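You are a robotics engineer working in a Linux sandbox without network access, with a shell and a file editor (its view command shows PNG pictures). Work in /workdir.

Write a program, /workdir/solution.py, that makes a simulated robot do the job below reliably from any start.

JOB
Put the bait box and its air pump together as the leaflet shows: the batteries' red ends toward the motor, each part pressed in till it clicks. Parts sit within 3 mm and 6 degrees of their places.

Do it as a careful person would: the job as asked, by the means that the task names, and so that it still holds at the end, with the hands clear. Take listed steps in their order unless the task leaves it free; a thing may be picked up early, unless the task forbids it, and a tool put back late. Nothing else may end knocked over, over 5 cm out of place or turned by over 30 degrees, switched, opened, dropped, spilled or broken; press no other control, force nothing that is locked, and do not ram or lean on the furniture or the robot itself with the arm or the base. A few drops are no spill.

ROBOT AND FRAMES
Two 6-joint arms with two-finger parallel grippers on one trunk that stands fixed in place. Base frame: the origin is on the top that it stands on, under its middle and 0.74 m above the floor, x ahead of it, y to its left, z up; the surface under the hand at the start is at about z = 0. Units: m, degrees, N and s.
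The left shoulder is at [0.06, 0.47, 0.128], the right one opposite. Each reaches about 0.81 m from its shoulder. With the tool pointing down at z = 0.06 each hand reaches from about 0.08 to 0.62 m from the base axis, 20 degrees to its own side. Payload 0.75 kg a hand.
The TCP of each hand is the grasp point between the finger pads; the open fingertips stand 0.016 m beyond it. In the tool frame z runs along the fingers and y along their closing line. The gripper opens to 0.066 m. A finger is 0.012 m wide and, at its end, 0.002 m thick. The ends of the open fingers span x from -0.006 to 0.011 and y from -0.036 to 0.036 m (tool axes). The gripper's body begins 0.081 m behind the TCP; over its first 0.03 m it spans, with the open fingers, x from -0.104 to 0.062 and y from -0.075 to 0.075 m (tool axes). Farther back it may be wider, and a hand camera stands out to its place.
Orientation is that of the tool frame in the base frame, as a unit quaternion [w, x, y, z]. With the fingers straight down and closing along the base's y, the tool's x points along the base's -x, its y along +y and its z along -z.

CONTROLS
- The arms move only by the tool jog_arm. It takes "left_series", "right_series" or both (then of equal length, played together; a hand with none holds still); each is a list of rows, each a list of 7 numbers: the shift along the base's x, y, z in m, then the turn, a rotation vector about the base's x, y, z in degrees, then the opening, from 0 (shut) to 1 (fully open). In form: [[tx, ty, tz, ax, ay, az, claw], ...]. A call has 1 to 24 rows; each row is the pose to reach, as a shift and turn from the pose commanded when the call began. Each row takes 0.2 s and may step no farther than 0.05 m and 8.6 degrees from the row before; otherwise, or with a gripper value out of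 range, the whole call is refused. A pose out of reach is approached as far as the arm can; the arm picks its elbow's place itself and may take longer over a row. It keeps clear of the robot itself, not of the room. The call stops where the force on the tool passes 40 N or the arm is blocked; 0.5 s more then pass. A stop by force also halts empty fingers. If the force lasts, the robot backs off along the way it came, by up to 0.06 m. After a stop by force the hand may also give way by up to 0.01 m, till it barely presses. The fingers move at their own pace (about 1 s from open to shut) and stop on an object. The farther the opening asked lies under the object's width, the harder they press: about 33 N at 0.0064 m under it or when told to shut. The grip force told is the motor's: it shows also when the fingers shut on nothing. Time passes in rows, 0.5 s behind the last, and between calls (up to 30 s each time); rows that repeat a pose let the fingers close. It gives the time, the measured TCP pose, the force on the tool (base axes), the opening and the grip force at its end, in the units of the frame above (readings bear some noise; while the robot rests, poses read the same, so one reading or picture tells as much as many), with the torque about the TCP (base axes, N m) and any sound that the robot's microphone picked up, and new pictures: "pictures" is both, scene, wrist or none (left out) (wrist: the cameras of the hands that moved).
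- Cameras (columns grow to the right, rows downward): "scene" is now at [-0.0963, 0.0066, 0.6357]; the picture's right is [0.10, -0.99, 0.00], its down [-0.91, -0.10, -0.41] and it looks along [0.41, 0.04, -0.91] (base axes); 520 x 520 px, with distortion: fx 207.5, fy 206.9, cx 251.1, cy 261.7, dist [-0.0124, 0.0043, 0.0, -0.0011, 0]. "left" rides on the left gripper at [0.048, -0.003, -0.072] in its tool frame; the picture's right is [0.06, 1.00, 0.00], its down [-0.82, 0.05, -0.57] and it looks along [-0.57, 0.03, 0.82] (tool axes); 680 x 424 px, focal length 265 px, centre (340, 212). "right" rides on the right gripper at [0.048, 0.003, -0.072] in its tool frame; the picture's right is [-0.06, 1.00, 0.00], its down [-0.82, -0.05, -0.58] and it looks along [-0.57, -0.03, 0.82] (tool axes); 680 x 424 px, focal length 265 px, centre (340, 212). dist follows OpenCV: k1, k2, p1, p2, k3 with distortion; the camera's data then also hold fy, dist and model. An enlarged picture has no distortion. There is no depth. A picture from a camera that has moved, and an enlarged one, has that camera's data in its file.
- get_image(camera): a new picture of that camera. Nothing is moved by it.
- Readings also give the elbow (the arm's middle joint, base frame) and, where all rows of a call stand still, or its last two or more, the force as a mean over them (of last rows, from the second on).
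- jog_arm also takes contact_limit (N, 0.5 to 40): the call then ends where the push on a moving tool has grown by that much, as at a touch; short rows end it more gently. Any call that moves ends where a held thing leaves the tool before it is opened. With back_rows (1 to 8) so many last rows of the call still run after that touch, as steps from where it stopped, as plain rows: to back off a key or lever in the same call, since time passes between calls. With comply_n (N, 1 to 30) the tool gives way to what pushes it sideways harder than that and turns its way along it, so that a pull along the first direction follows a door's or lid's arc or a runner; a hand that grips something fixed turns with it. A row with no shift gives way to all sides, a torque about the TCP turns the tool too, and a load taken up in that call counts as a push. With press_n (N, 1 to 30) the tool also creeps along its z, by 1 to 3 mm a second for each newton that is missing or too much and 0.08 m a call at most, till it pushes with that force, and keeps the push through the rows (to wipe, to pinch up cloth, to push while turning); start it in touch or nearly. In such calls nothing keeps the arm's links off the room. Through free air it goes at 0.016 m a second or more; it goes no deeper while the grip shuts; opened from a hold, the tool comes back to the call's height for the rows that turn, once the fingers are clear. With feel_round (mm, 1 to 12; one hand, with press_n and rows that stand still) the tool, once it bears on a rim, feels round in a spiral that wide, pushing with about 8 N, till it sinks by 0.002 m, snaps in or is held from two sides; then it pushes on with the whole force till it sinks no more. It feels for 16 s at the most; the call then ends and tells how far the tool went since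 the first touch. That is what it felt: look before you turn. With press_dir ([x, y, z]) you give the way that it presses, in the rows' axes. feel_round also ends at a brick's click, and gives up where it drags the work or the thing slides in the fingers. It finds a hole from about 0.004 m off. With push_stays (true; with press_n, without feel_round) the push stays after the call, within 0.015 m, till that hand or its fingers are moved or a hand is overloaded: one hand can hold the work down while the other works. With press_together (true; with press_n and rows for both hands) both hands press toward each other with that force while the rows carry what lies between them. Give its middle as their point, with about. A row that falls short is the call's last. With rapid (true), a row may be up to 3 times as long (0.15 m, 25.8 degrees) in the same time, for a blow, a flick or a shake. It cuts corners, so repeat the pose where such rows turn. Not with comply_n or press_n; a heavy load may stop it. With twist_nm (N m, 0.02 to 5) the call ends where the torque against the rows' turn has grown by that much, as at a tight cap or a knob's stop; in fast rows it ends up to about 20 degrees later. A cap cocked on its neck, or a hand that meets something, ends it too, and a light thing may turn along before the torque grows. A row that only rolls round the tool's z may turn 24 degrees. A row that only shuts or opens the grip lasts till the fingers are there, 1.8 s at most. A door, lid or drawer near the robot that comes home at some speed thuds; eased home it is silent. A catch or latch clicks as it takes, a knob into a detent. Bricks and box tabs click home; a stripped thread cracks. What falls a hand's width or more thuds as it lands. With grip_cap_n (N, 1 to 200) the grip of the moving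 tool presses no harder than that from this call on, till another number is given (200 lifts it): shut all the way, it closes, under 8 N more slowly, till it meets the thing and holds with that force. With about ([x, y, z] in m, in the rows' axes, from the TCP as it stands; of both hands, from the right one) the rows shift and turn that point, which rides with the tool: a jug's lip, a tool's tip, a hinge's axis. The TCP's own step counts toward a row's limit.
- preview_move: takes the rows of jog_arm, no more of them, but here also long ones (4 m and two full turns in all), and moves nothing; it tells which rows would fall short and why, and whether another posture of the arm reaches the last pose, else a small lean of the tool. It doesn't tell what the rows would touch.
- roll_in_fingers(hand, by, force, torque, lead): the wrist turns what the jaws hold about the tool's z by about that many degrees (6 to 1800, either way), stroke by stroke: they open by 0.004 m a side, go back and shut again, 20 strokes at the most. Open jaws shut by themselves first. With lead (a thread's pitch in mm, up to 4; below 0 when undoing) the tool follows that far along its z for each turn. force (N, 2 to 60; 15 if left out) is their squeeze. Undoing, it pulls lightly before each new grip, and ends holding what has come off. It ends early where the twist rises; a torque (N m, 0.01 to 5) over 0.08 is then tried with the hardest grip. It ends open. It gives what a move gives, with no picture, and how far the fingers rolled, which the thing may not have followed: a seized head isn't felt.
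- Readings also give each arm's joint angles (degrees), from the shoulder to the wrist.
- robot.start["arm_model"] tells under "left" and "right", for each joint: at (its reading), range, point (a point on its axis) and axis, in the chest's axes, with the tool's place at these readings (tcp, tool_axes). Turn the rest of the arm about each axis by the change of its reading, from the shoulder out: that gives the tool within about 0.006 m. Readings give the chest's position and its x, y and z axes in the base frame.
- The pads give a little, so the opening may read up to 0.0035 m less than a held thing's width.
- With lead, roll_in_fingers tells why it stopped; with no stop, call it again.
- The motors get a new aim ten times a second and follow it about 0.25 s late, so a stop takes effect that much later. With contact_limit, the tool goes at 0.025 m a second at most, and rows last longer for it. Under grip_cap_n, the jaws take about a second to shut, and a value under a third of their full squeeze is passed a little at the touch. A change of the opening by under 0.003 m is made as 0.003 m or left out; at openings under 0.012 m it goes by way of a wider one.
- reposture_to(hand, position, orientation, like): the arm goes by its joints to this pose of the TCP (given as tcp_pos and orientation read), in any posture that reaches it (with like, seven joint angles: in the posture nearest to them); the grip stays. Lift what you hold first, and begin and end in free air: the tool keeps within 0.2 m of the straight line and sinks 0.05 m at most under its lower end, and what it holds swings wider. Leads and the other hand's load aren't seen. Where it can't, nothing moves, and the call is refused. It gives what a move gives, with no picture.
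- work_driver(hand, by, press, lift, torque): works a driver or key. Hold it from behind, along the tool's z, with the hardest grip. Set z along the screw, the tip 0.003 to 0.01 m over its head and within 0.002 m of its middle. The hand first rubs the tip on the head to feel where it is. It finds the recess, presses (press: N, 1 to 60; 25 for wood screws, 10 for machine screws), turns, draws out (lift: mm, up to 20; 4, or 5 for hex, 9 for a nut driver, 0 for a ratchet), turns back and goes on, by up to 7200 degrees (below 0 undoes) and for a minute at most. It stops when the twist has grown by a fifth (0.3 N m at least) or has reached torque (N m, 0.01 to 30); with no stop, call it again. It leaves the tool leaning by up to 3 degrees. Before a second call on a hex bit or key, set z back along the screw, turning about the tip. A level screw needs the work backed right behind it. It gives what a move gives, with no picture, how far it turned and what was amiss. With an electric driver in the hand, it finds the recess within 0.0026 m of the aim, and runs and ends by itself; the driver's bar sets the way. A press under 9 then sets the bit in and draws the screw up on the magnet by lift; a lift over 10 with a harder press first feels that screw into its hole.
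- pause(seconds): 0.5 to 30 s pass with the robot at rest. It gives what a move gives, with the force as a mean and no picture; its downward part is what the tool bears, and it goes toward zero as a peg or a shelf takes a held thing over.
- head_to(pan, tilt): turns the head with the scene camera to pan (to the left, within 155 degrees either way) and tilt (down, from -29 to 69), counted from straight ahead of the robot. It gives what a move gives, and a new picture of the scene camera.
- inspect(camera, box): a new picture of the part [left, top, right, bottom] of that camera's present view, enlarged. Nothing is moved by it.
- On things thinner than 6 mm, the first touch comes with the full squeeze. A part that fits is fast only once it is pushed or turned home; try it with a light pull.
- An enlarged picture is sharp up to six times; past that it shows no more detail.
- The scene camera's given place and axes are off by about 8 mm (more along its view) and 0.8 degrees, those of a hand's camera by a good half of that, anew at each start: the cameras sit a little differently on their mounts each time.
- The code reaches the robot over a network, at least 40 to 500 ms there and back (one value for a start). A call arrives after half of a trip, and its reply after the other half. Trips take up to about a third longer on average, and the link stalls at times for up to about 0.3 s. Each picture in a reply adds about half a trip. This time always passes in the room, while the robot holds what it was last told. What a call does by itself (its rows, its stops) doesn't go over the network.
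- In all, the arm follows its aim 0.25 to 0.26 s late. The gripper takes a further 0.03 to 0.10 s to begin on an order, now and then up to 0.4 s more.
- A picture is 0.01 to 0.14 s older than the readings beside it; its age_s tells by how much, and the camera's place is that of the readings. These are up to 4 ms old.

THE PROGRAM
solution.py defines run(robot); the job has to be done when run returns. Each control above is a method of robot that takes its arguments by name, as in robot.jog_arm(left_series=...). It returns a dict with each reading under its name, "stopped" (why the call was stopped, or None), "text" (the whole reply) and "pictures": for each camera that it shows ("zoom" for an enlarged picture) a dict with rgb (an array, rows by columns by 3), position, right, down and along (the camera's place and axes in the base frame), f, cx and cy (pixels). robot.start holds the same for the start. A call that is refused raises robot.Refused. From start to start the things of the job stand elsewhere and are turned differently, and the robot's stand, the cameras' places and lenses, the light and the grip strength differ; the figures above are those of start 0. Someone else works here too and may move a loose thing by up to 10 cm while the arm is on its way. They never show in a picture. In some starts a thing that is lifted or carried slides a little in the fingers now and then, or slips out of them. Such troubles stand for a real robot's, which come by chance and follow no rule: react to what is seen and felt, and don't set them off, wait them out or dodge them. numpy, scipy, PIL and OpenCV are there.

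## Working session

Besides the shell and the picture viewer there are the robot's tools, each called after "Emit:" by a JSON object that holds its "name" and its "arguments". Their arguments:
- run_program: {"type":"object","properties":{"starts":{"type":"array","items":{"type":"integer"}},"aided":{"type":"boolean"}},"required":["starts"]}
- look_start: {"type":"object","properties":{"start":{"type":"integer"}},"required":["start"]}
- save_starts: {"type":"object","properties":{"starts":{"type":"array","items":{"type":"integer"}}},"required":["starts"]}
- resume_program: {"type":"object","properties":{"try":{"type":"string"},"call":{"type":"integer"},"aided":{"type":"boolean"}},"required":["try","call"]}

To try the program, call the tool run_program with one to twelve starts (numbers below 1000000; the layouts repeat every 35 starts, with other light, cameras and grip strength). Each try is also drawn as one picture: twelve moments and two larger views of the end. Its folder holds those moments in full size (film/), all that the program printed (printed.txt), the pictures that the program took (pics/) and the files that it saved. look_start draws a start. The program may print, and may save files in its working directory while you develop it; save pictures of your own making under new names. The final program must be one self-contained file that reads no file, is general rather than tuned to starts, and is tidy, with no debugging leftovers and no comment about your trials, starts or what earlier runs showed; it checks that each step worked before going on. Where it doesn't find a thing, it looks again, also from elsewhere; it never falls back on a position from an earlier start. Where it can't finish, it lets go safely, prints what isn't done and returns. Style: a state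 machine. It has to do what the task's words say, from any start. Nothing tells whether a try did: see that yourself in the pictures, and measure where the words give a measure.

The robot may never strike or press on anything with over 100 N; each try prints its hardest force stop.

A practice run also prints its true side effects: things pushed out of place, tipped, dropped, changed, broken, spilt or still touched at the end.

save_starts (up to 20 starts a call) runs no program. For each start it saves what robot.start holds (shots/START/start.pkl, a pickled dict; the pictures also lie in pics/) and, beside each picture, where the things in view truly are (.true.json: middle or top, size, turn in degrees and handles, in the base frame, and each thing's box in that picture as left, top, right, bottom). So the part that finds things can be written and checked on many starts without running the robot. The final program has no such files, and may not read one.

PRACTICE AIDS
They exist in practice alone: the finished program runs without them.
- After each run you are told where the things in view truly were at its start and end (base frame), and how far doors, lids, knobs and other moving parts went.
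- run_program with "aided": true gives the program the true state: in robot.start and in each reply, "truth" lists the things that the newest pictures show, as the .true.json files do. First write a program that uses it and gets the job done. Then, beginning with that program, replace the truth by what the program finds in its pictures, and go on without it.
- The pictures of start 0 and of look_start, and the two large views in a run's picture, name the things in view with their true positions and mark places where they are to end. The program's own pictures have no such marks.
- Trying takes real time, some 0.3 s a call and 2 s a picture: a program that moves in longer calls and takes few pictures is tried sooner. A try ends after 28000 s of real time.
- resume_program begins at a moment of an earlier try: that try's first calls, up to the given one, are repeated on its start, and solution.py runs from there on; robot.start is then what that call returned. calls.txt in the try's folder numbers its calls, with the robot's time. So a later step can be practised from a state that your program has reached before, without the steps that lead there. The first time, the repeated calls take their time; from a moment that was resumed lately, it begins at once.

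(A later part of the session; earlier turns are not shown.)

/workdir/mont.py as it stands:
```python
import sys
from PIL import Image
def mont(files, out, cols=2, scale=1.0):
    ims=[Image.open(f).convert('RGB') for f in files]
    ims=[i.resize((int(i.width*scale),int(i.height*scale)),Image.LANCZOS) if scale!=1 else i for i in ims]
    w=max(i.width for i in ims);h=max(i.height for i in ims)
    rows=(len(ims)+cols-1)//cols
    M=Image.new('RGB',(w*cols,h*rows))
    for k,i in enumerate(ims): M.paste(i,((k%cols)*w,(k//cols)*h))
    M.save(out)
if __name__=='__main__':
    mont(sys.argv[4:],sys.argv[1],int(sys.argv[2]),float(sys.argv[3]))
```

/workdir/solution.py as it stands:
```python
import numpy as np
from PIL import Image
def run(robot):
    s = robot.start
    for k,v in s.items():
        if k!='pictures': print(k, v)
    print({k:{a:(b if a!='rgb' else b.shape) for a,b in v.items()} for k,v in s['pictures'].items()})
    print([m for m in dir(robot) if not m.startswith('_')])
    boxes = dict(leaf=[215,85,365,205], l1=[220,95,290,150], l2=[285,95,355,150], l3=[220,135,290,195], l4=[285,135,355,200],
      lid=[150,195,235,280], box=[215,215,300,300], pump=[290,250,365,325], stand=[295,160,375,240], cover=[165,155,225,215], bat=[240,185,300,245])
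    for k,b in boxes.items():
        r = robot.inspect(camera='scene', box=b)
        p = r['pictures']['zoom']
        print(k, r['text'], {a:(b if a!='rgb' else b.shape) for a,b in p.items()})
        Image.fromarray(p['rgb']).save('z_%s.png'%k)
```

```bash
cd /workdir; cat > lay.py <<'EOF'
import json,pickle,glob,sys
for s in range(25):
    t=json.load(open(f'shots/{s}/pics/000_scene.true.json'))['things']
    st=pickle.load(open(f'shots/{s}/start.pkl','rb'))
    print(s, st['left_tcp_pos'], st['right_tcp_pos'], st['head pan, tilt'], st['chest position'], st['chest axes'][0], st['pictures']['scene']['position'], st['pictures']['scene']['f'])
    print('    ','; '.join(f"{x['name'].split()[-1][:4]} {x['centre'][0]:.3f},{x['centre'][1]:.3f},{x['centre'][2]:.3f} y{x['yaw']:.0f} t{x['tilt']}" for x in t))
EOF
python3 lay.py; python3 - <<'EOF'
import json,collections
d=collections.defaultdict(set)
for s in range(25):
    for x in json.load(open(f'/workdir/shots/{s}/pics/000_scene.true.json'))['things']:
        d[x['name']].add(tuple(x['size']))
print(d)
EOF
```

```text
0 [0.3949, 0.4696, 0.2032] [0.2918, -0.4403, 0.3692] [6.0, 65.7] [0.0, -0.0002, 0.128] [1.0, 0.0004, 0.0] [-0.0963  0.0066  0.6357] 207.5
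     box 0.191,0.009,0.043 y-178 t0; lid 0.264,0.240,0.019 y-22 t0; pump 0.132,-0.223,0.020 y55 t90; batt 0.365,0.028,0.013 y72 t0; batt 0.313,-0.291,0.013 y130 t43; cove 0.503,0.295,0.017 y-48 t0; pipe 0.464,-0.286,0.077 y-91 t3; plug 0.448,-0.051,0.015 y121 t0; stan 0.430,-0.235,0.025 y-91 t0
1 [0.2879, 0.0113, 0.2402] [0.2761, -0.3147, 0.3572] [1.9, 68.7] [-0.0, 0.0001, 0.128] [1.0, 0.0, 0.0] [-0.1003  0.002   0.6325] 222.1
     box 0.268,0.050,0.043 y169 t0; lid 0.135,0.281,0.019 y13 t0; pump 0.106,-0.173,0.020 y136 t90; batt 0.266,-0.082,0.013 y-34 t0; batt 0.336,-0.116,0.013 y-77 t0; cove 0.354,0.352,0.017 y32 t0; pipe 0.316,-0.303,0.077 y-75 t3; plug 0.093,-0.019,0.015 y103 t0; leaf 0.532,0.021,0.133 y-88 t0; stan 0.269,-0.263,0.025 y-75 t0
2 [0.287, 0.0294, 0.2403] [0.3092, -0.2816, 0.2956] [13.2, 64.5] [-0.0002, -0.0, 0.1281] [1.0, 0.0004, 0.0] [-0.096  0.015  0.637] 225.1
     box 0.255,0.043,0.043 y-123 t0; lid 0.276,0.313,0.019 y39 t0; pump 0.189,-0.204,0.020 y-88 t90; batt 0.462,-0.261,0.013 y-22 t0; batt 0.420,-0.035,0.013 y109 t0; cove 0.479,0.332,0.017 y2 t0; pipe 0.361,-0.230,0.077 y-92 t3; plug 0.467,0.220,0.015 y-70 t0; stan 0.328,-0.178,0.025 y-92 t0; leaf 0.645,0.032,0.133 y-88 t0
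3 [0.3499, 0.0435, 0.2399] [0.305, -0.1774, 0.2861] [10.2, 61.3] [0.0, 0.0001, 0.128] [1.0, 0.0, 0.0] [-0.0909  0.0123  0.6409] 250.8
     box 0.171,0.145,0.043 y15 t0; lid 0.316,0.411,0.019 y131 t0; pump 0.144,-0.232,0.020 y-109 t90; batt 0.156,-0.020,0.013 y73 t0; batt 0.374,-0.072,0.013 y9 t0; cove 0.364,0.202,0.017 y-25 t0; pipe 0.364,-0.225,0.077 y-71 t3; plug 0.282,-0.007,0.015 y77 t0; leaf 0.554,0.000,0.133 y-91 t0; stan 0.314,-0.189,0.025 y-71 t0
4 [0.3465, 0.0655, 0.2406] [0.3557, -0.3454, 0.2425] [5.1, 62.9] [-0.0001, -0.0, 0.1279] [1.0, 0.0, 0.0] [-0.0922  0.0061  0.639 ] 225.3
     box 0.320,0.063,0.043 y24 t0; lid 0.245,0.298,0.019 y-97 t0; pump 0.218,-0.190,0.020 y-35 t90; batt 0.226,-0.341,0.013 y131 t0; batt 0.372,-0.099,0.013 y-106 t0; cove 0.464,0.266,0.017 y-169 t0; pipe 0.435,-0.303,0.077 y-93 t3; plug 0.598,0.268,0.015 y-170 t0; stan 0.403,-0.251,0.025 y-93 t0; leaf 0.579,-0.015,0.133 y-90 t0
5 [0.29, 0.0048, 0.2403] [0.325, -0.2624, 0.2639] [2.1, 61.0] [-0.0, -0.0001, 0.1279] [1.0, 0.0, 0.0] [-0.0895  0.0025  0.6412] 257.4
     box 0.305,-0.041,0.043 y-4 t0; lid 0.137,0.200,0.019 y-108 t0; pump 0.082,-0.161,0.020 y29 t90; batt 0.230,-0.219,0.013 y111 t0; batt 0.467,-0.093,0.013 y-175 t0; cove 0.575,0.292,0.017 y36 t0; pipe 0.406,-0.307,0.077 y-107 t3; plug 0.340,0.162,0.015 y-15 t0; stan 0.386,-0.249,0.025 y-107 t0; leaf 0.633,-0.066,0.133 y-94 t0
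6 [0.3398, 0.0933, 0.2406] [0.2811, -0.2143, 0.3007] [9.5, 51.3] [0.0002, 0.0, 0.1281] [1.0, 0.0, 0.0] [-0.0788  0.0136  0.6543] 267.5
     box 0.337,0.016,0.043 y85 t0; lid 0.221,0.273,0.019 y147 t0; pump 0.239,-0.216,0.020 y-170 t90; batt 0.152,-0.109,0.013 y-89 t0; batt 0.499,0.144,0.013 y-4 t0; cove 0.442,0.437,0.017 y144 t0; pipe 0.466,-0.261,0.077 y-69 t3; plug 0.419,0.248,0.015 y85 t0; stan 0.414,-0.227,0.025 y-69 t0; leaf 0.649,0.040,0.133 y-90 t0
7 [0.2867, 0.0283, 0.2405] [0.3511, -0.2244, 0.242] [7.0, 55.6] [0.0, -0.0, 0.128] [1.0, 0.0, 0.0] [-0.0832  0.0094  0.6482] 270.6
     box 0.293,-0.008,0.043 y-88 t0; lid 0.278,0.303,0.019 y94 t0; pump 0.172,-0.208,0.020 y23 t90; batt 0.164,-0.015,0.013 y-55 t0; batt 0.466,0.051,0.013 y44 t0; cove 0.459,0.198,0.017 y-175 t0; pipe 0.407,-0.238,0.077 y-62 t3; plug 0.492,-0.029,0.015 y76 t0; stan 0.353,-0.211,0.025 y-62 t0; leaf 0.650,0.039,0.133 y-92 t0
8 [0.3968, 0.4706, 0.3018] [0.3452, -0.4056, 0.3082] [1.5, 58.1] [-0.0, -0.0, 0.128] [1.0, 0.0004, 0.0] [-0.0858  0.0019  0.6448] 263.7
     box 0.217,-0.062,0.043 y144 t0; lid 0.207,0.217,0.019 y-23 t0; pump 0.211,-0.273,0.020 y171 t90; batt 0.498,-0.137,0.013 y-27 t0; batt 0.439,-0.065,0.013 y-156 t0; cove 0.521,0.218,0.017 y175 t0; pipe 0.444,-0.351,0.077 y-96 t3; plug 0.461,0.090,0.015 y-83 t0; stan 0.414,-0.297,0.025 y-96 t0
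9 [0.287, 0.0262, 0.2405] [0.3032, -0.2882, 0.2984] [1.4, 53.1] [0.0, -0.0, 0.1281] [1.0, 0.0004, 0.0] [-0.0798  0.002   0.6516] 204.8
     box 0.214,0.046,0.043 y163 t0; lid 0.569,0.378,0.019 y8 t0; pump 0.219,-0.122,0.020 y-162 t90; batt 0.285,-0.405,0.013 y4 t0; batt 0.455,-0.084,0.013 y-51 t0; cove 0.430,0.052,0.017 y77 t0; pipe 0.415,-0.288,0.077 y-108 t3; plug 0.324,0.187,0.015 y175 t0; stan 0.396,-0.229,0.025 y-108 t0; leaf 0.649,0.040,0.133 y-90 t0
10 [0.2878, 0.0161, 0.2397] [0.2847, -0.3066, 0.3568] [-0.8, 57.8] [-0.0001, -0.0001, 0.128] [1.0, 0.0, 0.0] [-0.0853 -0.0011  0.6454] 264.6
     box 0.175,-0.002,0.043 y-86 t0; lid 0.396,0.105,0.019 y78 t0; pump 0.123,-0.225,0.020 y54 t90; batt 0.373,-0.325,0.013 y-98 t0; batt 0.404,-0.242,0.013 y159 t0; cove 0.513,0.267,0.017 y175 t0; pipe 0.468,-0.168,0.077 y-80 t3; plug 0.401,0.404,0.015 y164 t0; stan 0.424,-0.125,0.025 y-80 t0; leaf 0.636,0.003,0.133 y-87 t0
11 [0.395, 0.471, 0.2031] [0.312, -0.2791, 0.3272] [2.7, 61.2] [0.0001, -0.0, 0.1279] [1.0, 0.0004, 0.0] [-0.0898  0.0034  0.641 ] 204.2
     box 0.203,0.109,0.043 y-18 t0; lid 0.477,0.460,0.019 y153 t0; pump 0.174,-0.336,0.020 y142 t90; batt 0.134,-0.063,0.013 y-78 t0; batt 0.315,-0.082,0.013 y-157 t0; cove 0.421,0.174,0.017 y41 t0; pipe 0.393,-0.296,0.077 y-112 t3; plug 0.357,0.286,0.015 y-121 t0; stan 0.380,-0.236,0.025 y-112 t0
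12 [0.2882, 0.0134, 0.243] [0.2604, -0.3278, 0.3561] [9.8, 55.7] [-0.0, 0.0001, 0.128] [1.0, 0.0004, 0.0] [-0.0839  0.0132  0.6481] 207.5
     box 0.222,0.022,0.043 y-7 t0; lid 0.176,0.257,0.019 y66 t0; pump 0.220,-0.244,0.020 y85 t90; batt 0.391,-0.121,0.013 y171 t0; batt 0.251,-0.107,0.013 y32 t0; cove 0.411,0.128,0.017 y-152 t0; pipe 0.449,-0.294,0.077 y-71 t3; plug 0.430,-0.041,0.015 y75 t0; stan 0.399,-0.258,0.025 y-71 t0; leaf 0.649,0.040,0.133 y-90 t0
13 [0.3424, 0.0824, 0.2401] [0.3321, -0.2513, 0.2428] [1.3, 62.7] [-0.0001, -0.0, 0.1281] [1.0, 0.0, 0.0] [-0.0917  0.0015  0.6392] 260.2
     box 0.193,0.001,0.043 y0 t0; lid 0.254,0.228,0.019 y74 t0; pump 0.152,-0.161,0.020 y-21 t90; batt 0.257,-0.288,0.013 y-48 t0; batt 0.338,0.029,0.013 y175 t0; cove 0.445,-0.017,0.017 y141 t0; pipe 0.455,-0.206,0.077 y-79 t3; plug 0.425,0.120,0.015 y111 t0; stan 0.411,-0.163,0.025 y-79 t0; leaf 0.649,0.040,0.133 y-90 t0
14 [0.3463, 0.0648, 0.2406] [0.39, -0.2874, 0.2423] [3.8, 57.8] [-0.0002, 0.0001, 0.1281] [1.0, 0.0004, 0.0] [-0.0855  0.0049  0.6452] 224.8
     box 0.197,0.097,0.043 y160 t0; lid 0.269,0.344,0.019 y-12 t0; pump 0.320,-0.350,0.020 y47 t90; batt 0.415,-0.225,0.013 y65 t0; batt 0.406,0.026,0.013 y-89 t0; cove 0.504,0.321,0.017 y173 t0; pipe 0.324,-0.172,0.077 y-64 t3; plug 0.408,0.143,0.015 y74 t0; stan 0.270,-0.143,0.025 y-63 t0; leaf 0.655,0.020,0.133 y-89 t0
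15 [0.3965, 0.471, 0.2769] [0.3408, -0.3547, 0.2814] [4.1, 58.6] [-0.0001, 0.0001, 0.1281] [1.0, 0.0004, 0.0] [-0.0865  0.0053  0.6442] 237.7
     box 0.296,0.001,0.043 y-90 t0; lid 0.306,0.269,0.019 y-167 t0; pump 0.111,-0.232,0.020 y-93 t90; batt 0.556,-0.247,0.013 y127 t0; batt 0.123,-0.046,0.013 y-150 t0; cove 0.417,0.472,0.017 y140 t0; pipe 0.353,-0.244,0.077 y-76 t3; plug 0.485,-0.123,0.015 y35 t0; stan 0.307,-0.204,0.025 y-76 t0
16 [0.3969, 0.4709, 0.3037] [0.3738, -0.4472, 0.3091] [-8.1, 59.0] [0.0001, -0.0001, 0.128] [1.0, 0.0004, 0.0] [-0.0875 -0.0103  0.6438] 220.0
     box 0.396,-0.079,0.043 y74 t0; lid 0.263,0.214,0.019 y3 t0; pump 0.064,-0.159,0.020 y-9 t90; batt 0.570,-0.304,0.013 y175 t0; batt 0.262,-0.215,0.013 y-82 t0; cove 0.530,0.297,0.017 y73 t0; pipe 0.377,-0.379,0.077 y-108 t3; plug 0.187,-0.020,0.015 y141 t0; stan 0.359,-0.320,0.025 y-108 t0
17 [0.3956, 0.4714, 0.2034] [0.2579, -0.329, 0.3697] [5.6, 68.3] [0.0001, -0.0, 0.1281] [1.0, 0.0, 0.0] [-0.0999  0.0059  0.6329] 250.7
     box 0.178,-0.010,0.043 y94 t0; lid 0.201,0.293,0.019 y76 t0; pump 0.415,-0.120,0.020 y126 t90; batt 0.065,-0.207,0.013 y161 t0; batt 0.322,-0.371,0.013 y47 t0; cove 0.379,0.093,0.017 y21 t0; pipe 0.307,-0.287,0.077 y-104 t3; plug 0.357,0.267,0.015 y167 t0; stan 0.285,-0.230,0.025 y-104 t0
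18 [0.3476, 0.0572, 0.2399] [0.3632, -0.2836, 0.2423] [-3.3, 57.4] [-0.0001, -0.0001, 0.1279] [1.0, 0.0004, 0.0] [-0.0849 -0.0044  0.6458] 229.0
     box 0.321,0.013,0.043 y-99 t0; lid 0.300,0.276,0.019 y88 t0; pump 0.116,-0.253,0.020 y92 t90; batt 0.466,-0.027,0.013 y132 t0; batt 0.157,0.023,0.013 y-42 t0; cove 0.465,0.319,0.017 y117 t0; pipe 0.451,-0.277,0.077 y-104 t3; plug 0.457,0.203,0.015 y148 t0; stan 0.429,-0.220,0.025 y-104 t0; leaf 0.630,-0.007,0.133 y-87 t0
19 [0.3948, 0.4698, 0.2032] [0.3021, -0.3563, 0.3544] [5.0, 64.1] [0.0001, -0.0001, 0.128] [1.0, 0.0004, 0.0] [-0.0938  0.0057  0.6376] 269.6
     box 0.356,0.068,0.043 y-9 t0; lid 0.084,0.188,0.019 y-39 t0; pump 0.083,-0.264,0.020 y41 t90; batt 0.360,-0.360,0.013 y165 t0; batt 0.218,-0.241,0.013 y-155 t0; cove 0.293,0.431,0.017 y-122 t0; pipe 0.415,-0.223,0.077 y-62 t3; plug 0.421,0.241,0.015 y-50 t0; stan 0.360,-0.195,0.025 y-62 t0
20 [0.3006, 0.4701, 0.3247] [0.2781, -0.3913, 0.3369] [-1.1, 67.2] [0.0002, 0.0001, 0.1279] [1.0, 0.0004, 0.0] [-0.0981 -0.0012  0.634 ] 282.4
     box 0.249,0.003,0.043 y-178 t0; lid 0.069,0.232,0.019 y104 t0; pump 0.217,-0.326,0.020 y-1 t90; batt 0.084,-0.012,0.013 y-112 t0; batt 0.252,-0.434,0.013 y-156 t0; cove 0.278,0.163,0.017 y68 t0; pipe 0.366,-0.257,0.077 y-117 t3; plug 0.426,0.073,0.015 y-157 t0; stan 0.357,-0.196,0.025 y-117 t0
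21 [0.2882, 0.0074, 0.2385] [0.3146, -0.3205, 0.3369] [1.4, 56.2] [-0.0001, -0.0001, 0.1281] [1.0, 0.0, 0.0] [-0.0833  0.0019  0.6475] 215.0
     box 0.324,-0.001,0.043 y-12 t0; lid 0.219,0.270,0.019 y-88 t0; pump 0.129,-0.159,0.020 y74 t90; batt 0.131,-0.299,0.013 y170 t0; batt 0.332,-0.388,0.013 y-75 t0; cove 0.430,0.327,0.017 y-125 t0; pipe 0.479,-0.221,0.077 y-58 t3; plug 0.490,0.138,0.015 y-107 t0; stan 0.423,-0.197,0.025 y-58 t0; leaf 0.649,-0.060,0.133 y-90 t0
22 [0.3468, 0.0657, 0.2403] [0.3502, -0.2269, 0.2419] [6.5, 63.4] [0.0001, 0.0001, 0.128] [1.0, 0.0, 0.0] [-0.0931  0.0077  0.6384] 267.5
     box 0.247,0.100,0.043 y169 t0; lid 0.250,0.326,0.019 y-61 t0; pump 0.125,-0.159,0.020 y84 t90; batt 0.230,-0.082,0.013 y145 t0; batt 0.313,-0.036,0.013 y17 t0; cove 0.449,0.355,0.017 y-132 t0; pipe 0.399,-0.306,0.077 y-116 t3; plug 0.413,0.120,0.015 y23 t0; stan 0.389,-0.246,0.025 y-116 t0; leaf 0.584,0.007,0.133 y-90 t0
23 [0.397, 0.471, 0.2962] [0.3498, -0.487, 0.3023] [-2.1, 63.7] [0.0001, -0.0001, 0.1282] [1.0, 0.0004, 0.0] [-0.0914 -0.0026  0.6344] 269.1
     box 0.235,-0.065,0.043 y165 t0; lid 0.177,0.214,0.019 y120 t0; pump 0.106,-0.214,0.020 y-180 t90; batt 0.331,-0.257,0.017 y104 t10; batt 0.449,-0.175,0.013 y-75 t0; cove 0.378,0.255,0.017 y-131 t0; pipe 0.423,-0.391,0.077 y-83 t3; plug 0.364,0.109,0.015 y66 t0; stan 0.382,-0.345,0.025 y-83 t0
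24 [0.3391, 0.0966, 0.2409] [0.3047, -0.1773, 0.242] [8.9, 59.8] [0.0001, 0.0001, 0.128] [1.0, 0.0004, 0.0] [-0.0887  0.0111  0.6427] 272.2
     box 0.267,0.043,0.043 y28 t0; lid 0.253,0.303,0.019 y-175 t0; pump 0.139,-0.143,0.020 y105 t90; batt 0.447,-0.201,0.013 y-111 t0; batt 0.474,-0.044,0.013 y150 t0; cove 0.530,0.382,0.017 y-66 t0; pipe 0.371,-0.213,0.077 y-91 t3; plug 0.445,0.103,0.015 y-39 t0; stan 0.336,-0.162,0.025 y-91 t0; leaf 0.652,0.022,0.133 y-91 t0
defaultdict(<class 'set'>, {'bait box': {(0.2, 0.14, 0.085)}, 'bait box lid': {(0.202, 0.142, 0.038)}, 'air pump': {(0.164, 0.04, 0.055)}, 'battery': {(0.05, 0.026, 0.026)}, 'battery cover': {(0.12, 0.04, 0.033)}, 'air pipe': {(0.016, 0.081, 0.14)}, 'hatch plug': {(0.054, 0.054, 0.029)}, 'parts stand': {(0.14, 0.09, 0.05)}, 'bait box leaflet': {(0.42, 0.193, 0.265)}})
```

```bash
cd /workdir; python3 - <<'EOF'
from PIL import Image
from mont import mont
import pickle
for s in range(25):
    st=pickle.load(open(f'shots/{s}/start.pkl','rb'))
    Image.fromarray(st['pictures']['scene']['rgb']).crop((0,40,520,400)).save(f'/tmp/s{s}.png')
mont([f'/tmp/s{s}.png' for s in range(1,13)],'v/a.png',3,1)
mont([f'/tmp/s{s}.png' for s in range(13,25)],'v/b.png',3,1)
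EOF
```

```text
(no output)
```

View /workdir/v/a.png

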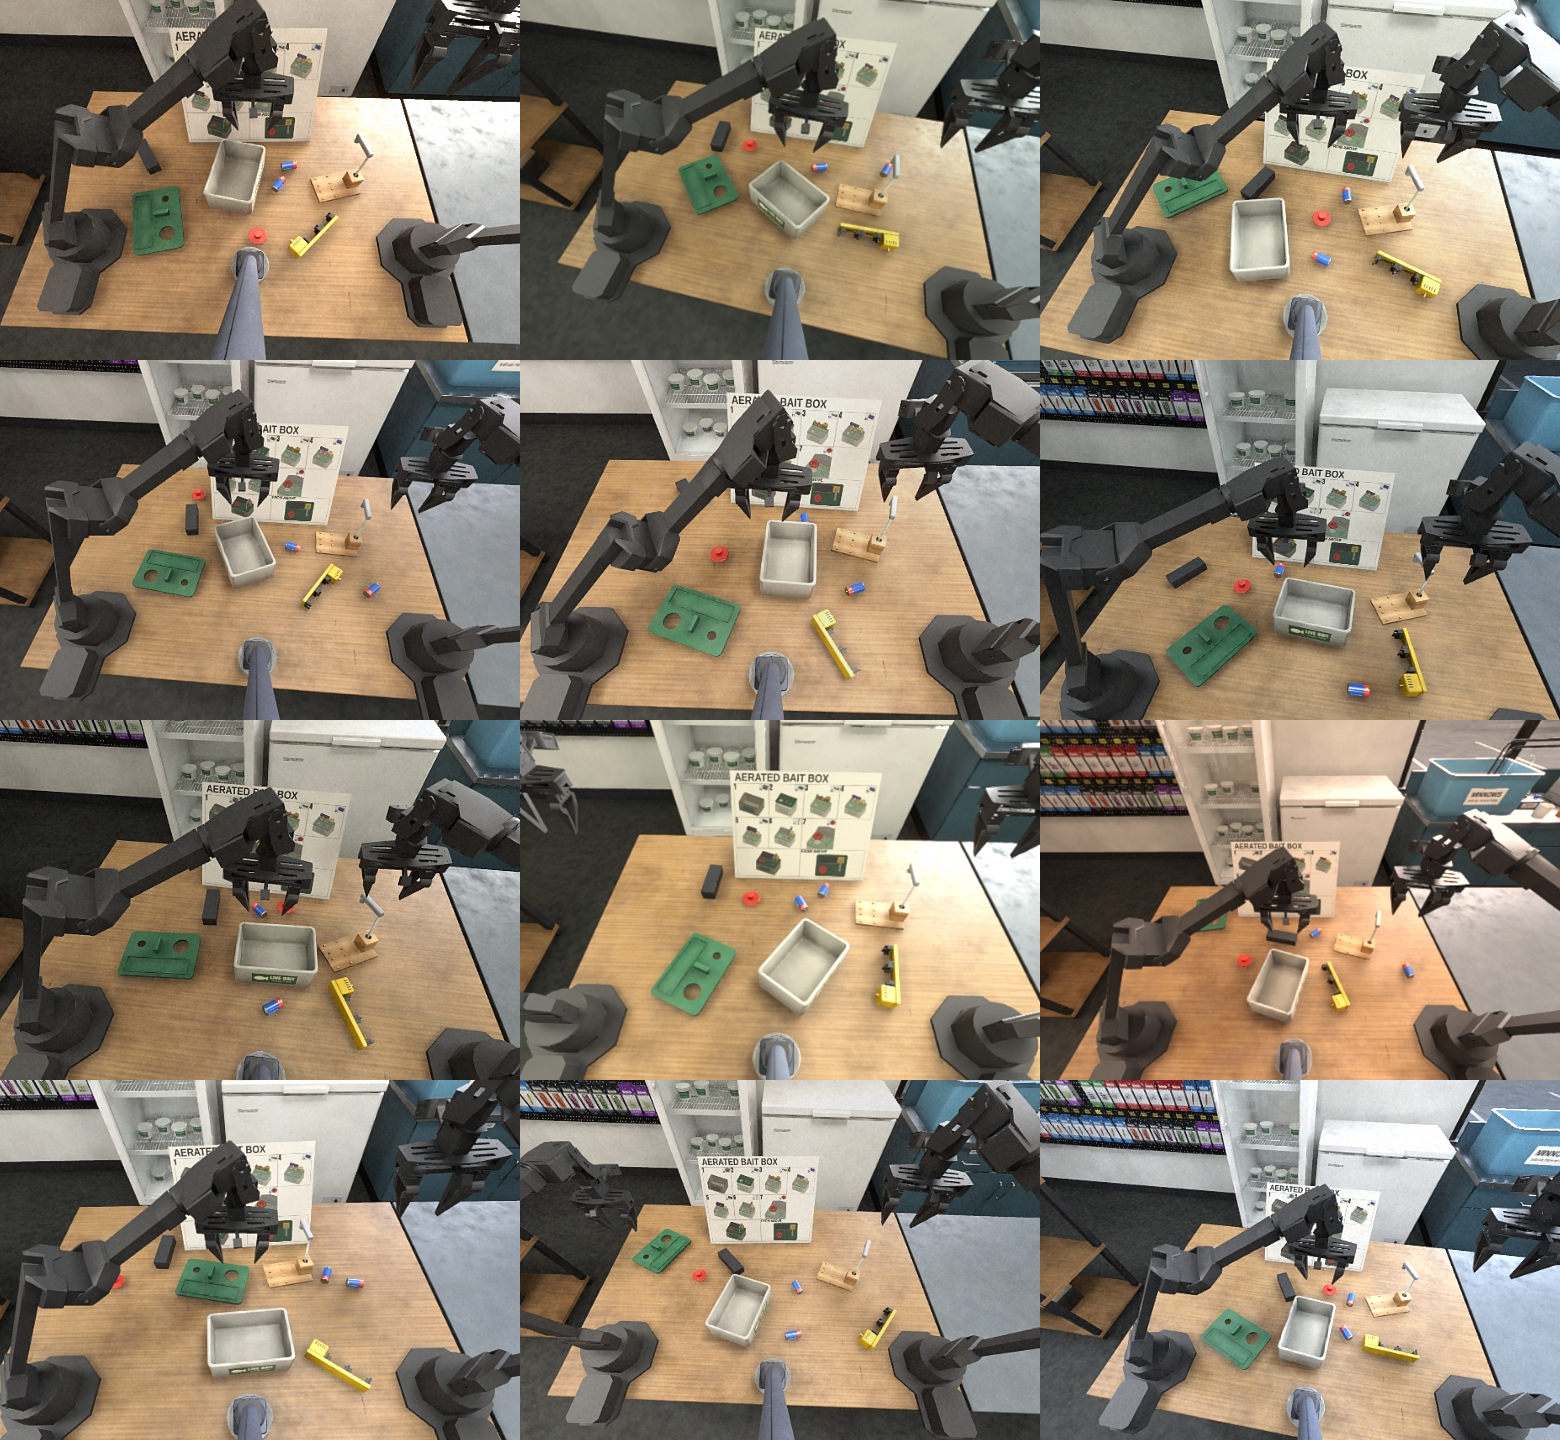

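View /workdir/v/b.png

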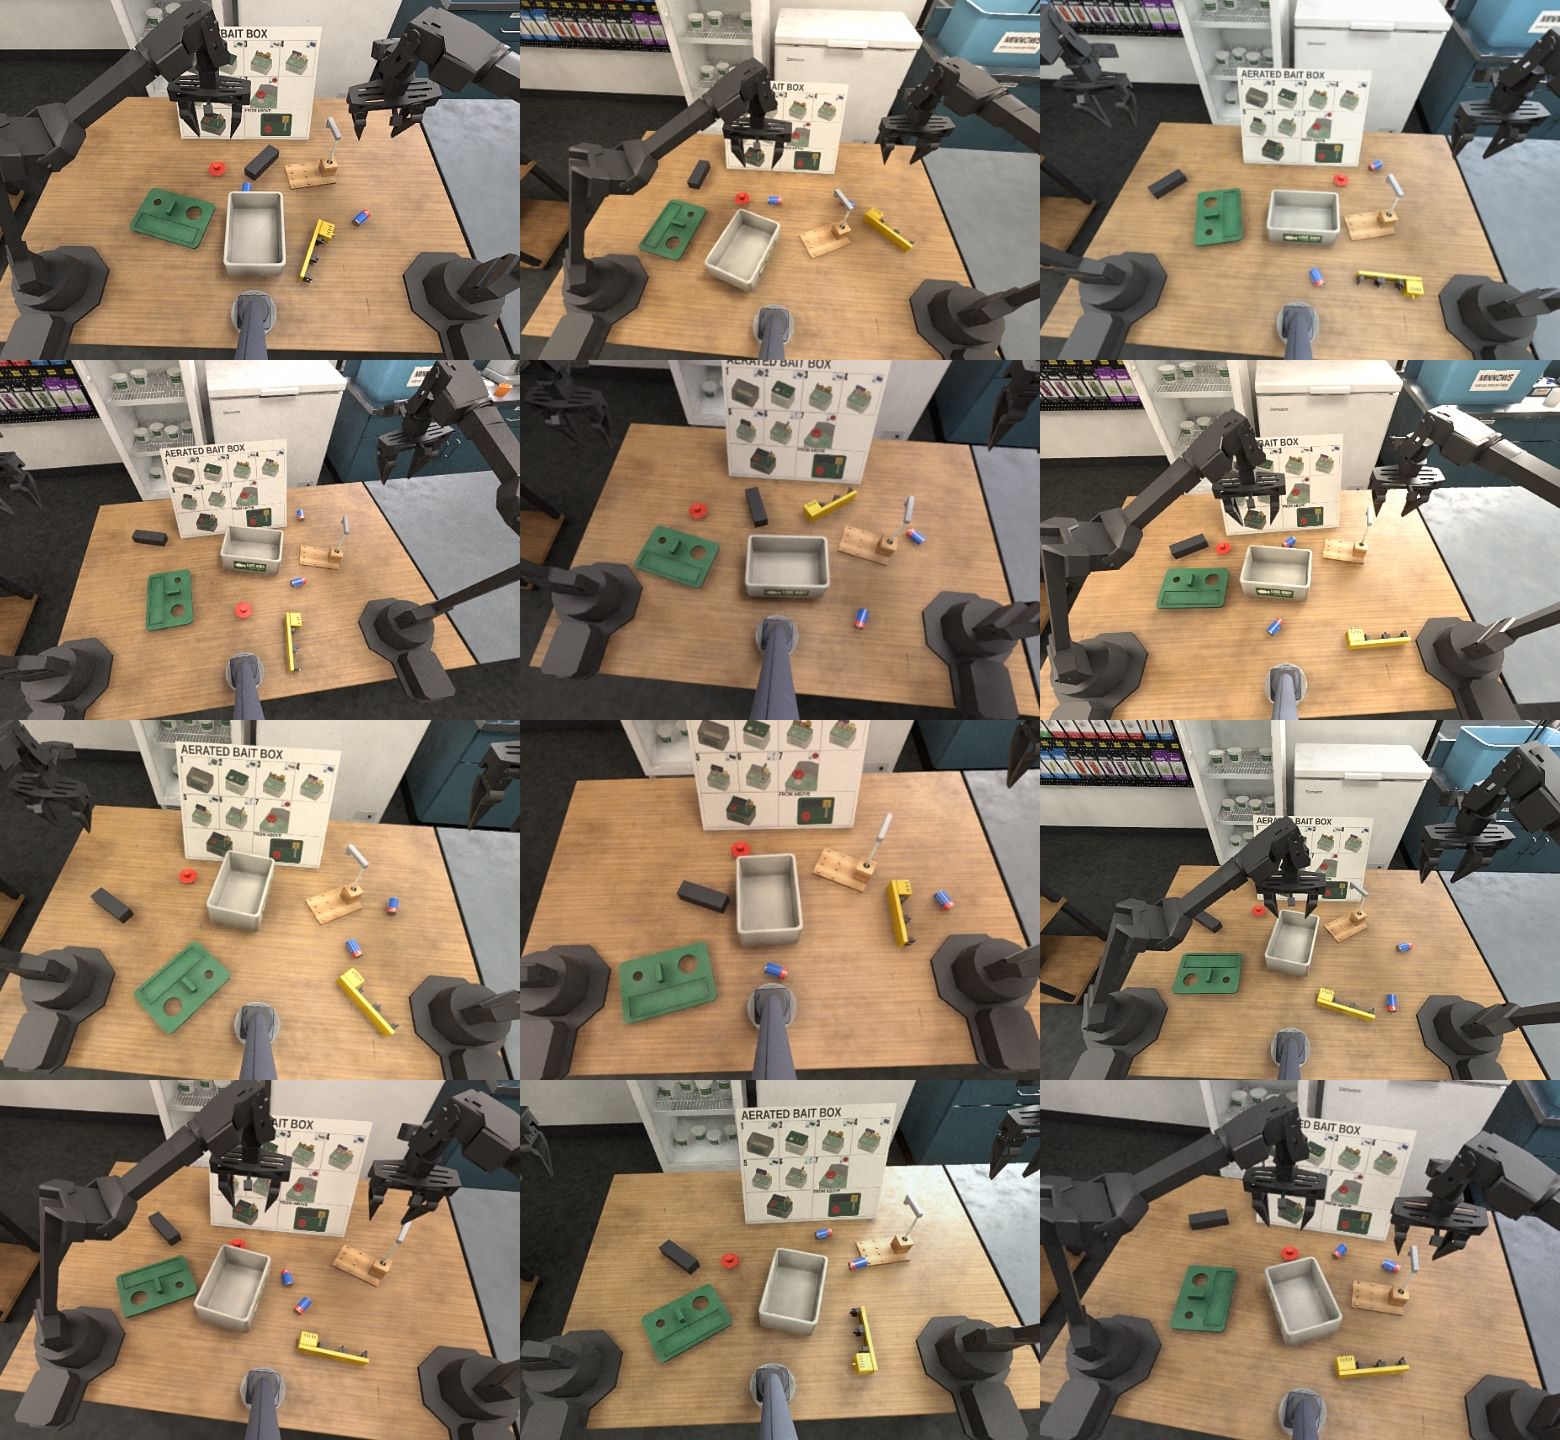

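```bash
cd /workdir; mkdir -p ex; cat > ex/base.py <<'EOF'
import numpy as np, pickle
from PIL import Image
from scipy.spatial.transform import Rotation as Rot
np.set_printoptions(precision=4, suppress=True, linewidth=200)
def rv(v): return Rot.from_rotvec(np.asarray(v,float), degrees=True).as_matrix()
def q2R(q): return Rot.from_quat([q[1],q[2],q[3],q[0]]).as_matrix()
DOWN=np.diag([-1.,1,-1])
def tool(yaw, pitch=0): return rv([0,0,yaw])@rv([0,-pitch,0])@DOWN
class Bot:
    def __init__(s, robot):
        s.r=robot; s.st=dict(robot.start); s.claw={'left':1.,'right':1.}; s.n=0; s.log=[]
    def upd(s,r):
        s.st.update(r); return r
    def pose(s,h): return np.array(s.st[h+'_tcp_pos']), q2R(s.st[h+'_orientation'])
    def show(s,h,tag=''):
        st=s.st
        print(tag, 't',st['clock'], h, st[h+'_tcp_pos'], np.round(Rot.from_matrix(s.pose(h)[1]@DOWN.T).as_rotvec(degrees=True),1), 'F',st[h+'_force'],'w',st[h+'_grip_width'],st[h+'_gripper_force'],'q',st[h+'_joint angles'],st['stopped'])
    def jog(s,h,d=(0,0,0),r=(0,0,0),claw=None,n=None,hold=0,**kw):
        d=np.array(d,float); r=np.array(r,float)
        if claw is not None: s.claw[h]=claw
        n=n or max(1,int(np.ceil(max(np.linalg.norm(d)/0.035,np.linalg.norm(r)/8))))
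        k=int(np.ceil((n+hold)/24)); n=int(np.ceil(n/k))
        for i in range(k):
            rows=[[*(d/k*(j+1)/n),*(r/k*(j+1)/n),s.claw[h]] for j in range(n)]
            if i==k-1: rows+= [rows[-1]]*hold
            res=s.upd(s.r.jog_arm(**{h+'_series':[[float(x) for x in w] for w in rows[:24]]},**kw))
        return res
    def go(s,h,p,R,**kw):
        p0,R0=s.pose(h)
        return s.jog(h,np.array(p)-p0,Rot.from_matrix(R@R0.T).as_rotvec(degrees=True),**kw)
    def pic(s,cam,name,box=None):
        r=s.r.inspect(camera=cam,box=[int(x) for x in box]) if box is not None else s.r.get_image(camera=cam)
        p=r['pictures']['zoom' if box is not None else cam]
        Image.fromarray(p['rgb']).save(name+'.png')
        pickle.dump(dict(pic=p,st={k:v for k,v in s.st.items() if k!='pictures'},truth=r.get('truth')),open(name+'.pkl','wb'))
        return p
    def aim(s,h,target,dist,yaw,pitch):
        R=tool(yaw,pitch)
        sy=-1 if h=='left' else 1
        al=np.array([-0.57,-0.03*sy,0.82]); dn=np.array([-0.82,-0.05*sy,-0.57])
        v=al-0.42*dn; v/=np.linalg.norm(v)
        c=np.array(target)-dist*(R@v)
        return c-R@np.array([0.048,0.003*sy,-0.072]),R
EOF
cat > ex/e1.py <<'EOF'
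def run(robot):
    b=Bot(robot)
    r=b.jog('right',[0,0,-0.03]); print(r['text']); print({k:v for k,v in r.items() if k not in('pictures','text','truth')})
    pump=[0.132,-0.223,0.02]
    k=0
    for yaw,pitch,dist in [(145,0,0.2),(100,0,0.2),(55,0,0.2),(0,0,0.2),(-35,0,0.2),(-35,25,0.2),(-35,45,0.22)]:
        p,R=b.aim('right',pump,dist,yaw,pitch)
        b.go('right',p,R); print(p); b.show('right'); b.go('right',p,R); b.show('right')
        b.pic('right','pump%d'%k); b.pic('right','pumpz%d'%k,[190,0,490,200]); k+=1
    p,R=b.aim('right',[0.2,-0.3,0.1],0.25,0,0); b.go('right',p,R)
    lid=[0.264,0.24,0.01]; k=0
    for yaw,pitch,dist in [(-22,0,0.25),(-112,0,0.25),(-60,20,0.25)]:
        p,R=b.aim('left',lid,dist,yaw,pitch)
        b.go('left',p,R); print(p); b.show('left'); b.go('left',p,R); b.show('left')
        b.pic('left','lid%d'%k); b.pic('left','lidz%d'%k,[190,0,490,200]); k+=1
    print(b.r.preview_move(left_series=[[0.5,0,0,0,0,0,1]])['text'])
EOF
cat ex/base.py ex/e1.py > solution.py
```

```text
(no output)
```

Emit:
{"name": "run_program", "arguments": {"starts": [0], "aided": true}}

```text
start 0: the program ran to its end; ended at 43 s after 43 calls; force stops 0; side effects: none; picture: runs/004_start0/film.png
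truly, at the start (base frame, m): bait box middle [0.191, 0.009, 0.043], turned -178.0 degrees; bait box lid middle [0.264, 0.24, 0.019], turned -22.0 degrees; air pump middle [0.132, -0.223, 0.02], turned 55.0 degrees; battery middle [0.365, 0.028, 0.013], turned 72.0 degrees; battery middle [0.313, -0.291, 0.013], turned 130.0 degrees; battery cover middle [0.503, 0.295, 0.017], turned -48.0 degrees; air pipe middle [0.464, -0.286, 0.077], turned -91.0 degrees; hatch plug middle [0.448, -0.051, 0.015], turned 121.0 degrees; parts stand middle [0.43, -0.235, 0.025], turned -91.0 degrees
truly, at the end (base frame, m): bait box middle [0.191, 0.009, 0.043], turned -178.0 degrees; bait box lid middle [0.264, 0.24, 0.019], turned -22.0 degrees; air pump middle [0.132, -0.223, 0.02], turned 55.0 degrees; battery middle [0.365, 0.028, 0.013], turned 72.0 degrees; battery middle [0.313, -0.291, 0.013], turned 130.0 degrees; battery cover middle [0.503, 0.295, 0.017], turned -48.0 degrees; air pipe middle [0.464, -0.286, 0.077], turned -91.0 degrees; hatch plug middle [0.448, -0.051, 0.015], turned 121.0 degrees; parts stand middle [0.43, -0.235, 0.025], turned -91.0 degrees
, -15.1, 0.0, 122.6, -1.0, 72.9, 18.7] None
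 t 13.4 right [0.1371, -0.2173, 0.1453] [-0.2 -0.4 54.7] F [1.7, 8.3, 0.6] w 0.0659 0.0 q [73.3, -15.5, 0.0, 122.6, -0.4, 72.9, 18.7] None
[ 0.1383 -0.2243  0.1436]
 t 16.6 right [0.1379, -0.2237, 0.1438] [-0.2 -0.8  0. ] F [2.9, 7.0, 1.3] w 0.0659 0.0 q [73.1, -16.5, 0.0, 123.8, -0.8, 72.7, 73.3] None
 t 17.6 right [0.1385, -0.2246, 0.1435] [ 0.  -0.1  0. ] F [1.1, 4.2, -0.6] w 0.0659 0.0 q [72.3, -16.6, 0.0, 123.9, 0.0, 72.7, 72.2] None
[ 0.1364 -0.2277  0.1436]
 t 20.2 right [0.1368, -0.2275, 0.1437] [  0.   -0.1 -34.9] F [2.7, 7.1, -0.5] w 0.0659 0.0 q [72.5, -17.3, 0.0, 124.5, 0.0, 72.8, 107.3] None
 t 21.0 right [0.1367, -0.2277, 0.1436] [  0.   -0.1 -34.9] F [3.5, 6.8, 0.2] w 0.0659 0.0 q [72.5, -17.3, 0.0, 124.5, 0.0, 72.8, 107.3] None
[ 0.0932 -0.1974  0.1347]
 t 23.4 right [0.0917, -0.2016, 0.1344] [ -7.4 -24.  -34.4] F [1.7, -7.7, -1.6] w 0.0659 0.1 q [96.7, -3.6, 0.0, 116.1, -18.4, 84.6, 136.1] None
 t 24.2 right [0.093, -0.1975, 0.1357] [ -7.5 -24.5 -34.3] F [1.6, -7.7, -2.6] w 0.0659 0.1 q [96.6, -2.7, 0.0, 115.1, -18.8, 85.0, 135.9] None
[ 0.0497 -0.1668  0.1228]
 t 26.5 right [0.0518, -0.1663, 0.1221] [-14.1 -43.3 -33.3] F [2.0, -8.6, -1.3] w 0.0659 0.1 q [107.7, 15.6, 0.0, 101.7, -25.4, 100.2, 146.8] None
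 t 27.4 right [0.0497, -0.166, 0.1224] [-13.6 -43.9 -33.1] F [1.9, -3.9, -1.1] w 0.0659 0.0 q [108.3, 15.7, 0.0, 101.6, -25.8, 100.4, 147.2] None
[0.2606 0.2424 0.1825]
 t 32.7 left [0.2588, 0.2455, 0.1828] [  0.5   0.  -22. ] F [-5.1, 5.5, -2.6] w 0.0659 0.0 q [48.7, -10.2, 0.0, 110.1, -0.4, 80.5, 26.7] None
 t 33.6 left [0.2605, 0.2424, 0.1826] [  0.1  -0.1 -22. ] F [-4.9, 5.0, -2.8] w 0.0659 0.0 q [48.7, -9.8, 0.0, 109.7, -0.1, 80.1, 26.7] None
[0.2664 0.2434 0.1825]
 t 37.5 left [0.2669, 0.2426, 0.1826] [  -1.5    0.9 -111.6] F [-3.9, 3.7, -1.9] w 0.0659 0.2 q [47.0, -8.3, 0.0, 108.1, 1.1, 81.2, -64.9] None
 t 38.4 left [0.2693, 0.241, 0.1821] [  -0.4    0.4 -112.2] F [6.3, -6.2, 2.4] w 0.0659 0.1 q [47.4, -8.3, 0.0, 108.2, 0.2, 80.4, -64.8] None
[0.2334 0.2949 0.1707]
 t 41.3 left [0.2334, 0.2961, 0.1727] [ -9.3 -17.9 -59.1] F [4.9, -4.4, 3.1] w 0.0659 0.1 q [40.8, -33.2, 0.0, 132.9, 6.0, 61.9, -21.0] None
 t 42.2 left [0.2321, 0.2946, 0.1721] [-10.3 -18.3 -59.6] F [1.4, -2.7, 4.0] w 0.0659 0.1 q [40.3, -33.4, 0.0, 133.3, 7.4, 61.3, -22.5] None
left hand would fall short: row 1 (row 1: the arm is stretched; short by 0.089 m and 0.0 degrees; no clear posture reaches the last pose from here)
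```

```bash
cd /workdir; R=runs/002_start0; cat $R/calls.txt | head -8; python3 mont.py v/a.png 2 1 $R/pump[0-6].png;  python3 mont.py v/b.png 2 1 $R/pumpz[0-6].png; head -c 3000 $R/printed.txt
```

```text
cat: runs/002_start0/calls.txt: No such file or directory
Traceback (most recent call last):
  File "/workdir/mont.py", line 12, in <module>
    mont(sys.argv[4:],sys.argv[1],int(sys.argv[2]),float(sys.argv[3]))
    ~~~~^^^^^^^^^^^^^^^^^^^^^^^^^^^^^^^^^^^^^^^^^^^^^^^^^^^^^^^^^^^^^^
  File "/workdir/mont.py", line 4, in mont
    ims=[Image.open(f).convert('RGB') for f in files]
         ~~~~~~~~~~^^^
FileNotFoundError: [Errno 2] No such file or directory: 'runs/002_start0/pump[0-6].png'
Traceback (most recent call last):
  File "/workdir/mont.py", line 12, in <module>
    mont(sys.argv[4:],sys.argv[1],int(sys.argv[2]),float(sys.argv[3]))
    ~~~~^^^^^^^^^^^^^^^^^^^^^^^^^^^^^^^^^^^^^^^^^^^^^^^^^^^^^^^^^^^^^^
  File "/workdir/mont.py", line 4, in mont
    ims=[Image.open(f).convert('RGB') for f in files]
         ~~~~~~~~~~^^^
FileNotFoundError: [Errno 2] No such file or directory: 'runs/002_start0/pumpz[0-6].png'
head: cannot open 'runs/002_start0/printed.txt' for reading: No such file or directory
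```

```bash
cd /workdir; R=runs/004_start0; cat $R/calls.txt | head -5; python3 mont.py v/a.png 2 1 $R/pump[0-6].png $R/lid1.png;  python3 mont.py v/b.png 2 1 $R/pumpz[0-6].png; head -c 2500 $R/printed.txt; ls $R/pics | head
```

```text
1 0.8 s jog_arm
2 5.3 s jog_arm
3 6.1 s jog_arm
4 6.3 s get_image
5 6.7 s inspect
clock: 0.8
left_tcp_pos: [0.3951, 0.4695, 0.2032]
left_orientation: [-0.007, 0.0, 1.0, 0.001]
left_force: [1.9, 1.0, 1.5]
left_ft_torque: [-0.08, 0.07, -0.01]
left_grip_width: 0.0659
left_gripper_force: 0.0
left_joint angles: [0.2, -3.8, 0.0, 99.3, -0.1, 85.4, 0.1]
left_elbow: [0.099, 0.4699, 0.431]
right_tcp_pos: [0.2933, -0.4403, 0.3394]
right_orientation: [-0.011, -0.001, 1.0, -0.001]
right_force: [6.7, 1.9, 7.1]
right_ft_torque: [-0.03, 0.21, -0.02]
right_grip_width: 0.0659
right_gripper_force: 0.0
right_joint angles: [7.2, -18.9, 0.0, 87.8, 0.1, 112.3, 7.0]
right_elbow: [0.0201, -0.4751, 0.4308]
right joints allow a turn about the tool's z of: [160.0, -180.0]
chest position: [0.0, -0.0002, 0.128]
chest axes: [[1.0, 0.0, 0.0], [0.0, 1.0, 0.0], [0.0, 0.0, 1.0]]
head pan, tilt: [6.0, 65.7]
{'stopped': None, 'clock': 0.8, 'left_tcp_pos': [0.3951, 0.4695, 0.2032], 'left_orientation': [-0.007, 0.0, 1.0, 0.001], 'left_force': [1.9, 1.0, 1.5], 'left_ft_torque': [-0.08, 0.07, -0.01], 'left_grip_width': 0.0659, 'left_gripper_force': 0.0, 'left_joint angles': [0.2, -3.8, 0.0, 99.3, -0.1, 85.4, 0.1], 'left_elbow': [0.099, 0.4699, 0.431], 'right_tcp_pos': [0.2933, -0.4403, 0.3394], 'right_orientation': [-0.011, -0.001, 1.0, -0.001], 'right_force': [6.7, 1.9, 7.1], 'right_ft_torque': [-0.03, 0.21, -0.02], 'right_grip_width': 0.0659, 'right_gripper_force': 0.0, 'right_joint angles': [7.2, -18.9, 0.0, 87.8, 0.1, 112.3, 7.0], 'right_elbow': [0.0201, -0.4751, 0.4308],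 "right joints allow a turn about the tool's z of": [160.0, -180.0], 'chest position': [0.0, -0.0002, 0.128], 'chest axes': [[1.0, 0.0, 0.0], [0.0, 1.0, 0.0], [0.0, 0.0, 1.0]], 'head pan, tilt': [6.0, 65.7]}
[ 0.1276 -0.2183  0.1436]
 t 5.3 right [0.125, -0.2209, 0.1452] [  1.8   0.  144.6] F [0.6, 0.9, 4.3] w 0.0659 0.1 q [74.4, -16.8, 0.0, 123.8, 1.4, 73.0, -70.6] None
 t 6.1 right [0.1253, -0.2203, 0.1403] [ -0.2   1.1 145.1] F [-1.4, -6.0, -1.9] w 0.0659 0.0 q [75.4, -15.8, 0.0, 123.8, -0.1, 72.8, -69.8] None
[ 0.1322 -0.2165  0.1436]
 t 8.9 right [0.1326, -0.2158, 0.1426] [ -0.7   0.1 100.5] F [-1.7, -3.7, -2.5] w 0.0659 0.0 q [74.5, -15.0, 0.0, 122.6, -0.6, 72.8, -26.0] None
 t 9.7 right [0.1335, -0.2158, 0.1431] [-0.3  0.3 99.7] F [0.3, 0.2, -1.2] w 0.0659 0.1 q [74.0, -15.0, 0.0, 122.6, -0.2, 72.8, -25.7] None
[ 0.1367 -0.2186  0.1436]
 t 12.6 right [0.1367, -0.2168, 0.1433] [-1.  -0.5 55.4] F [0.5, 2.4, -2.0] w 0.0659 0.1 q [73.9, -15.1, 0.0, 122.6, -1.0, 72.9, 18.7] None
 t 13.4 right [0.1371, -0000_left.json
000_left.png
000_right.json
000_right.png
000_scene.json
000_scene.png
005_right.json
005_right.png
006_zoom.json
006_zoom.png
```

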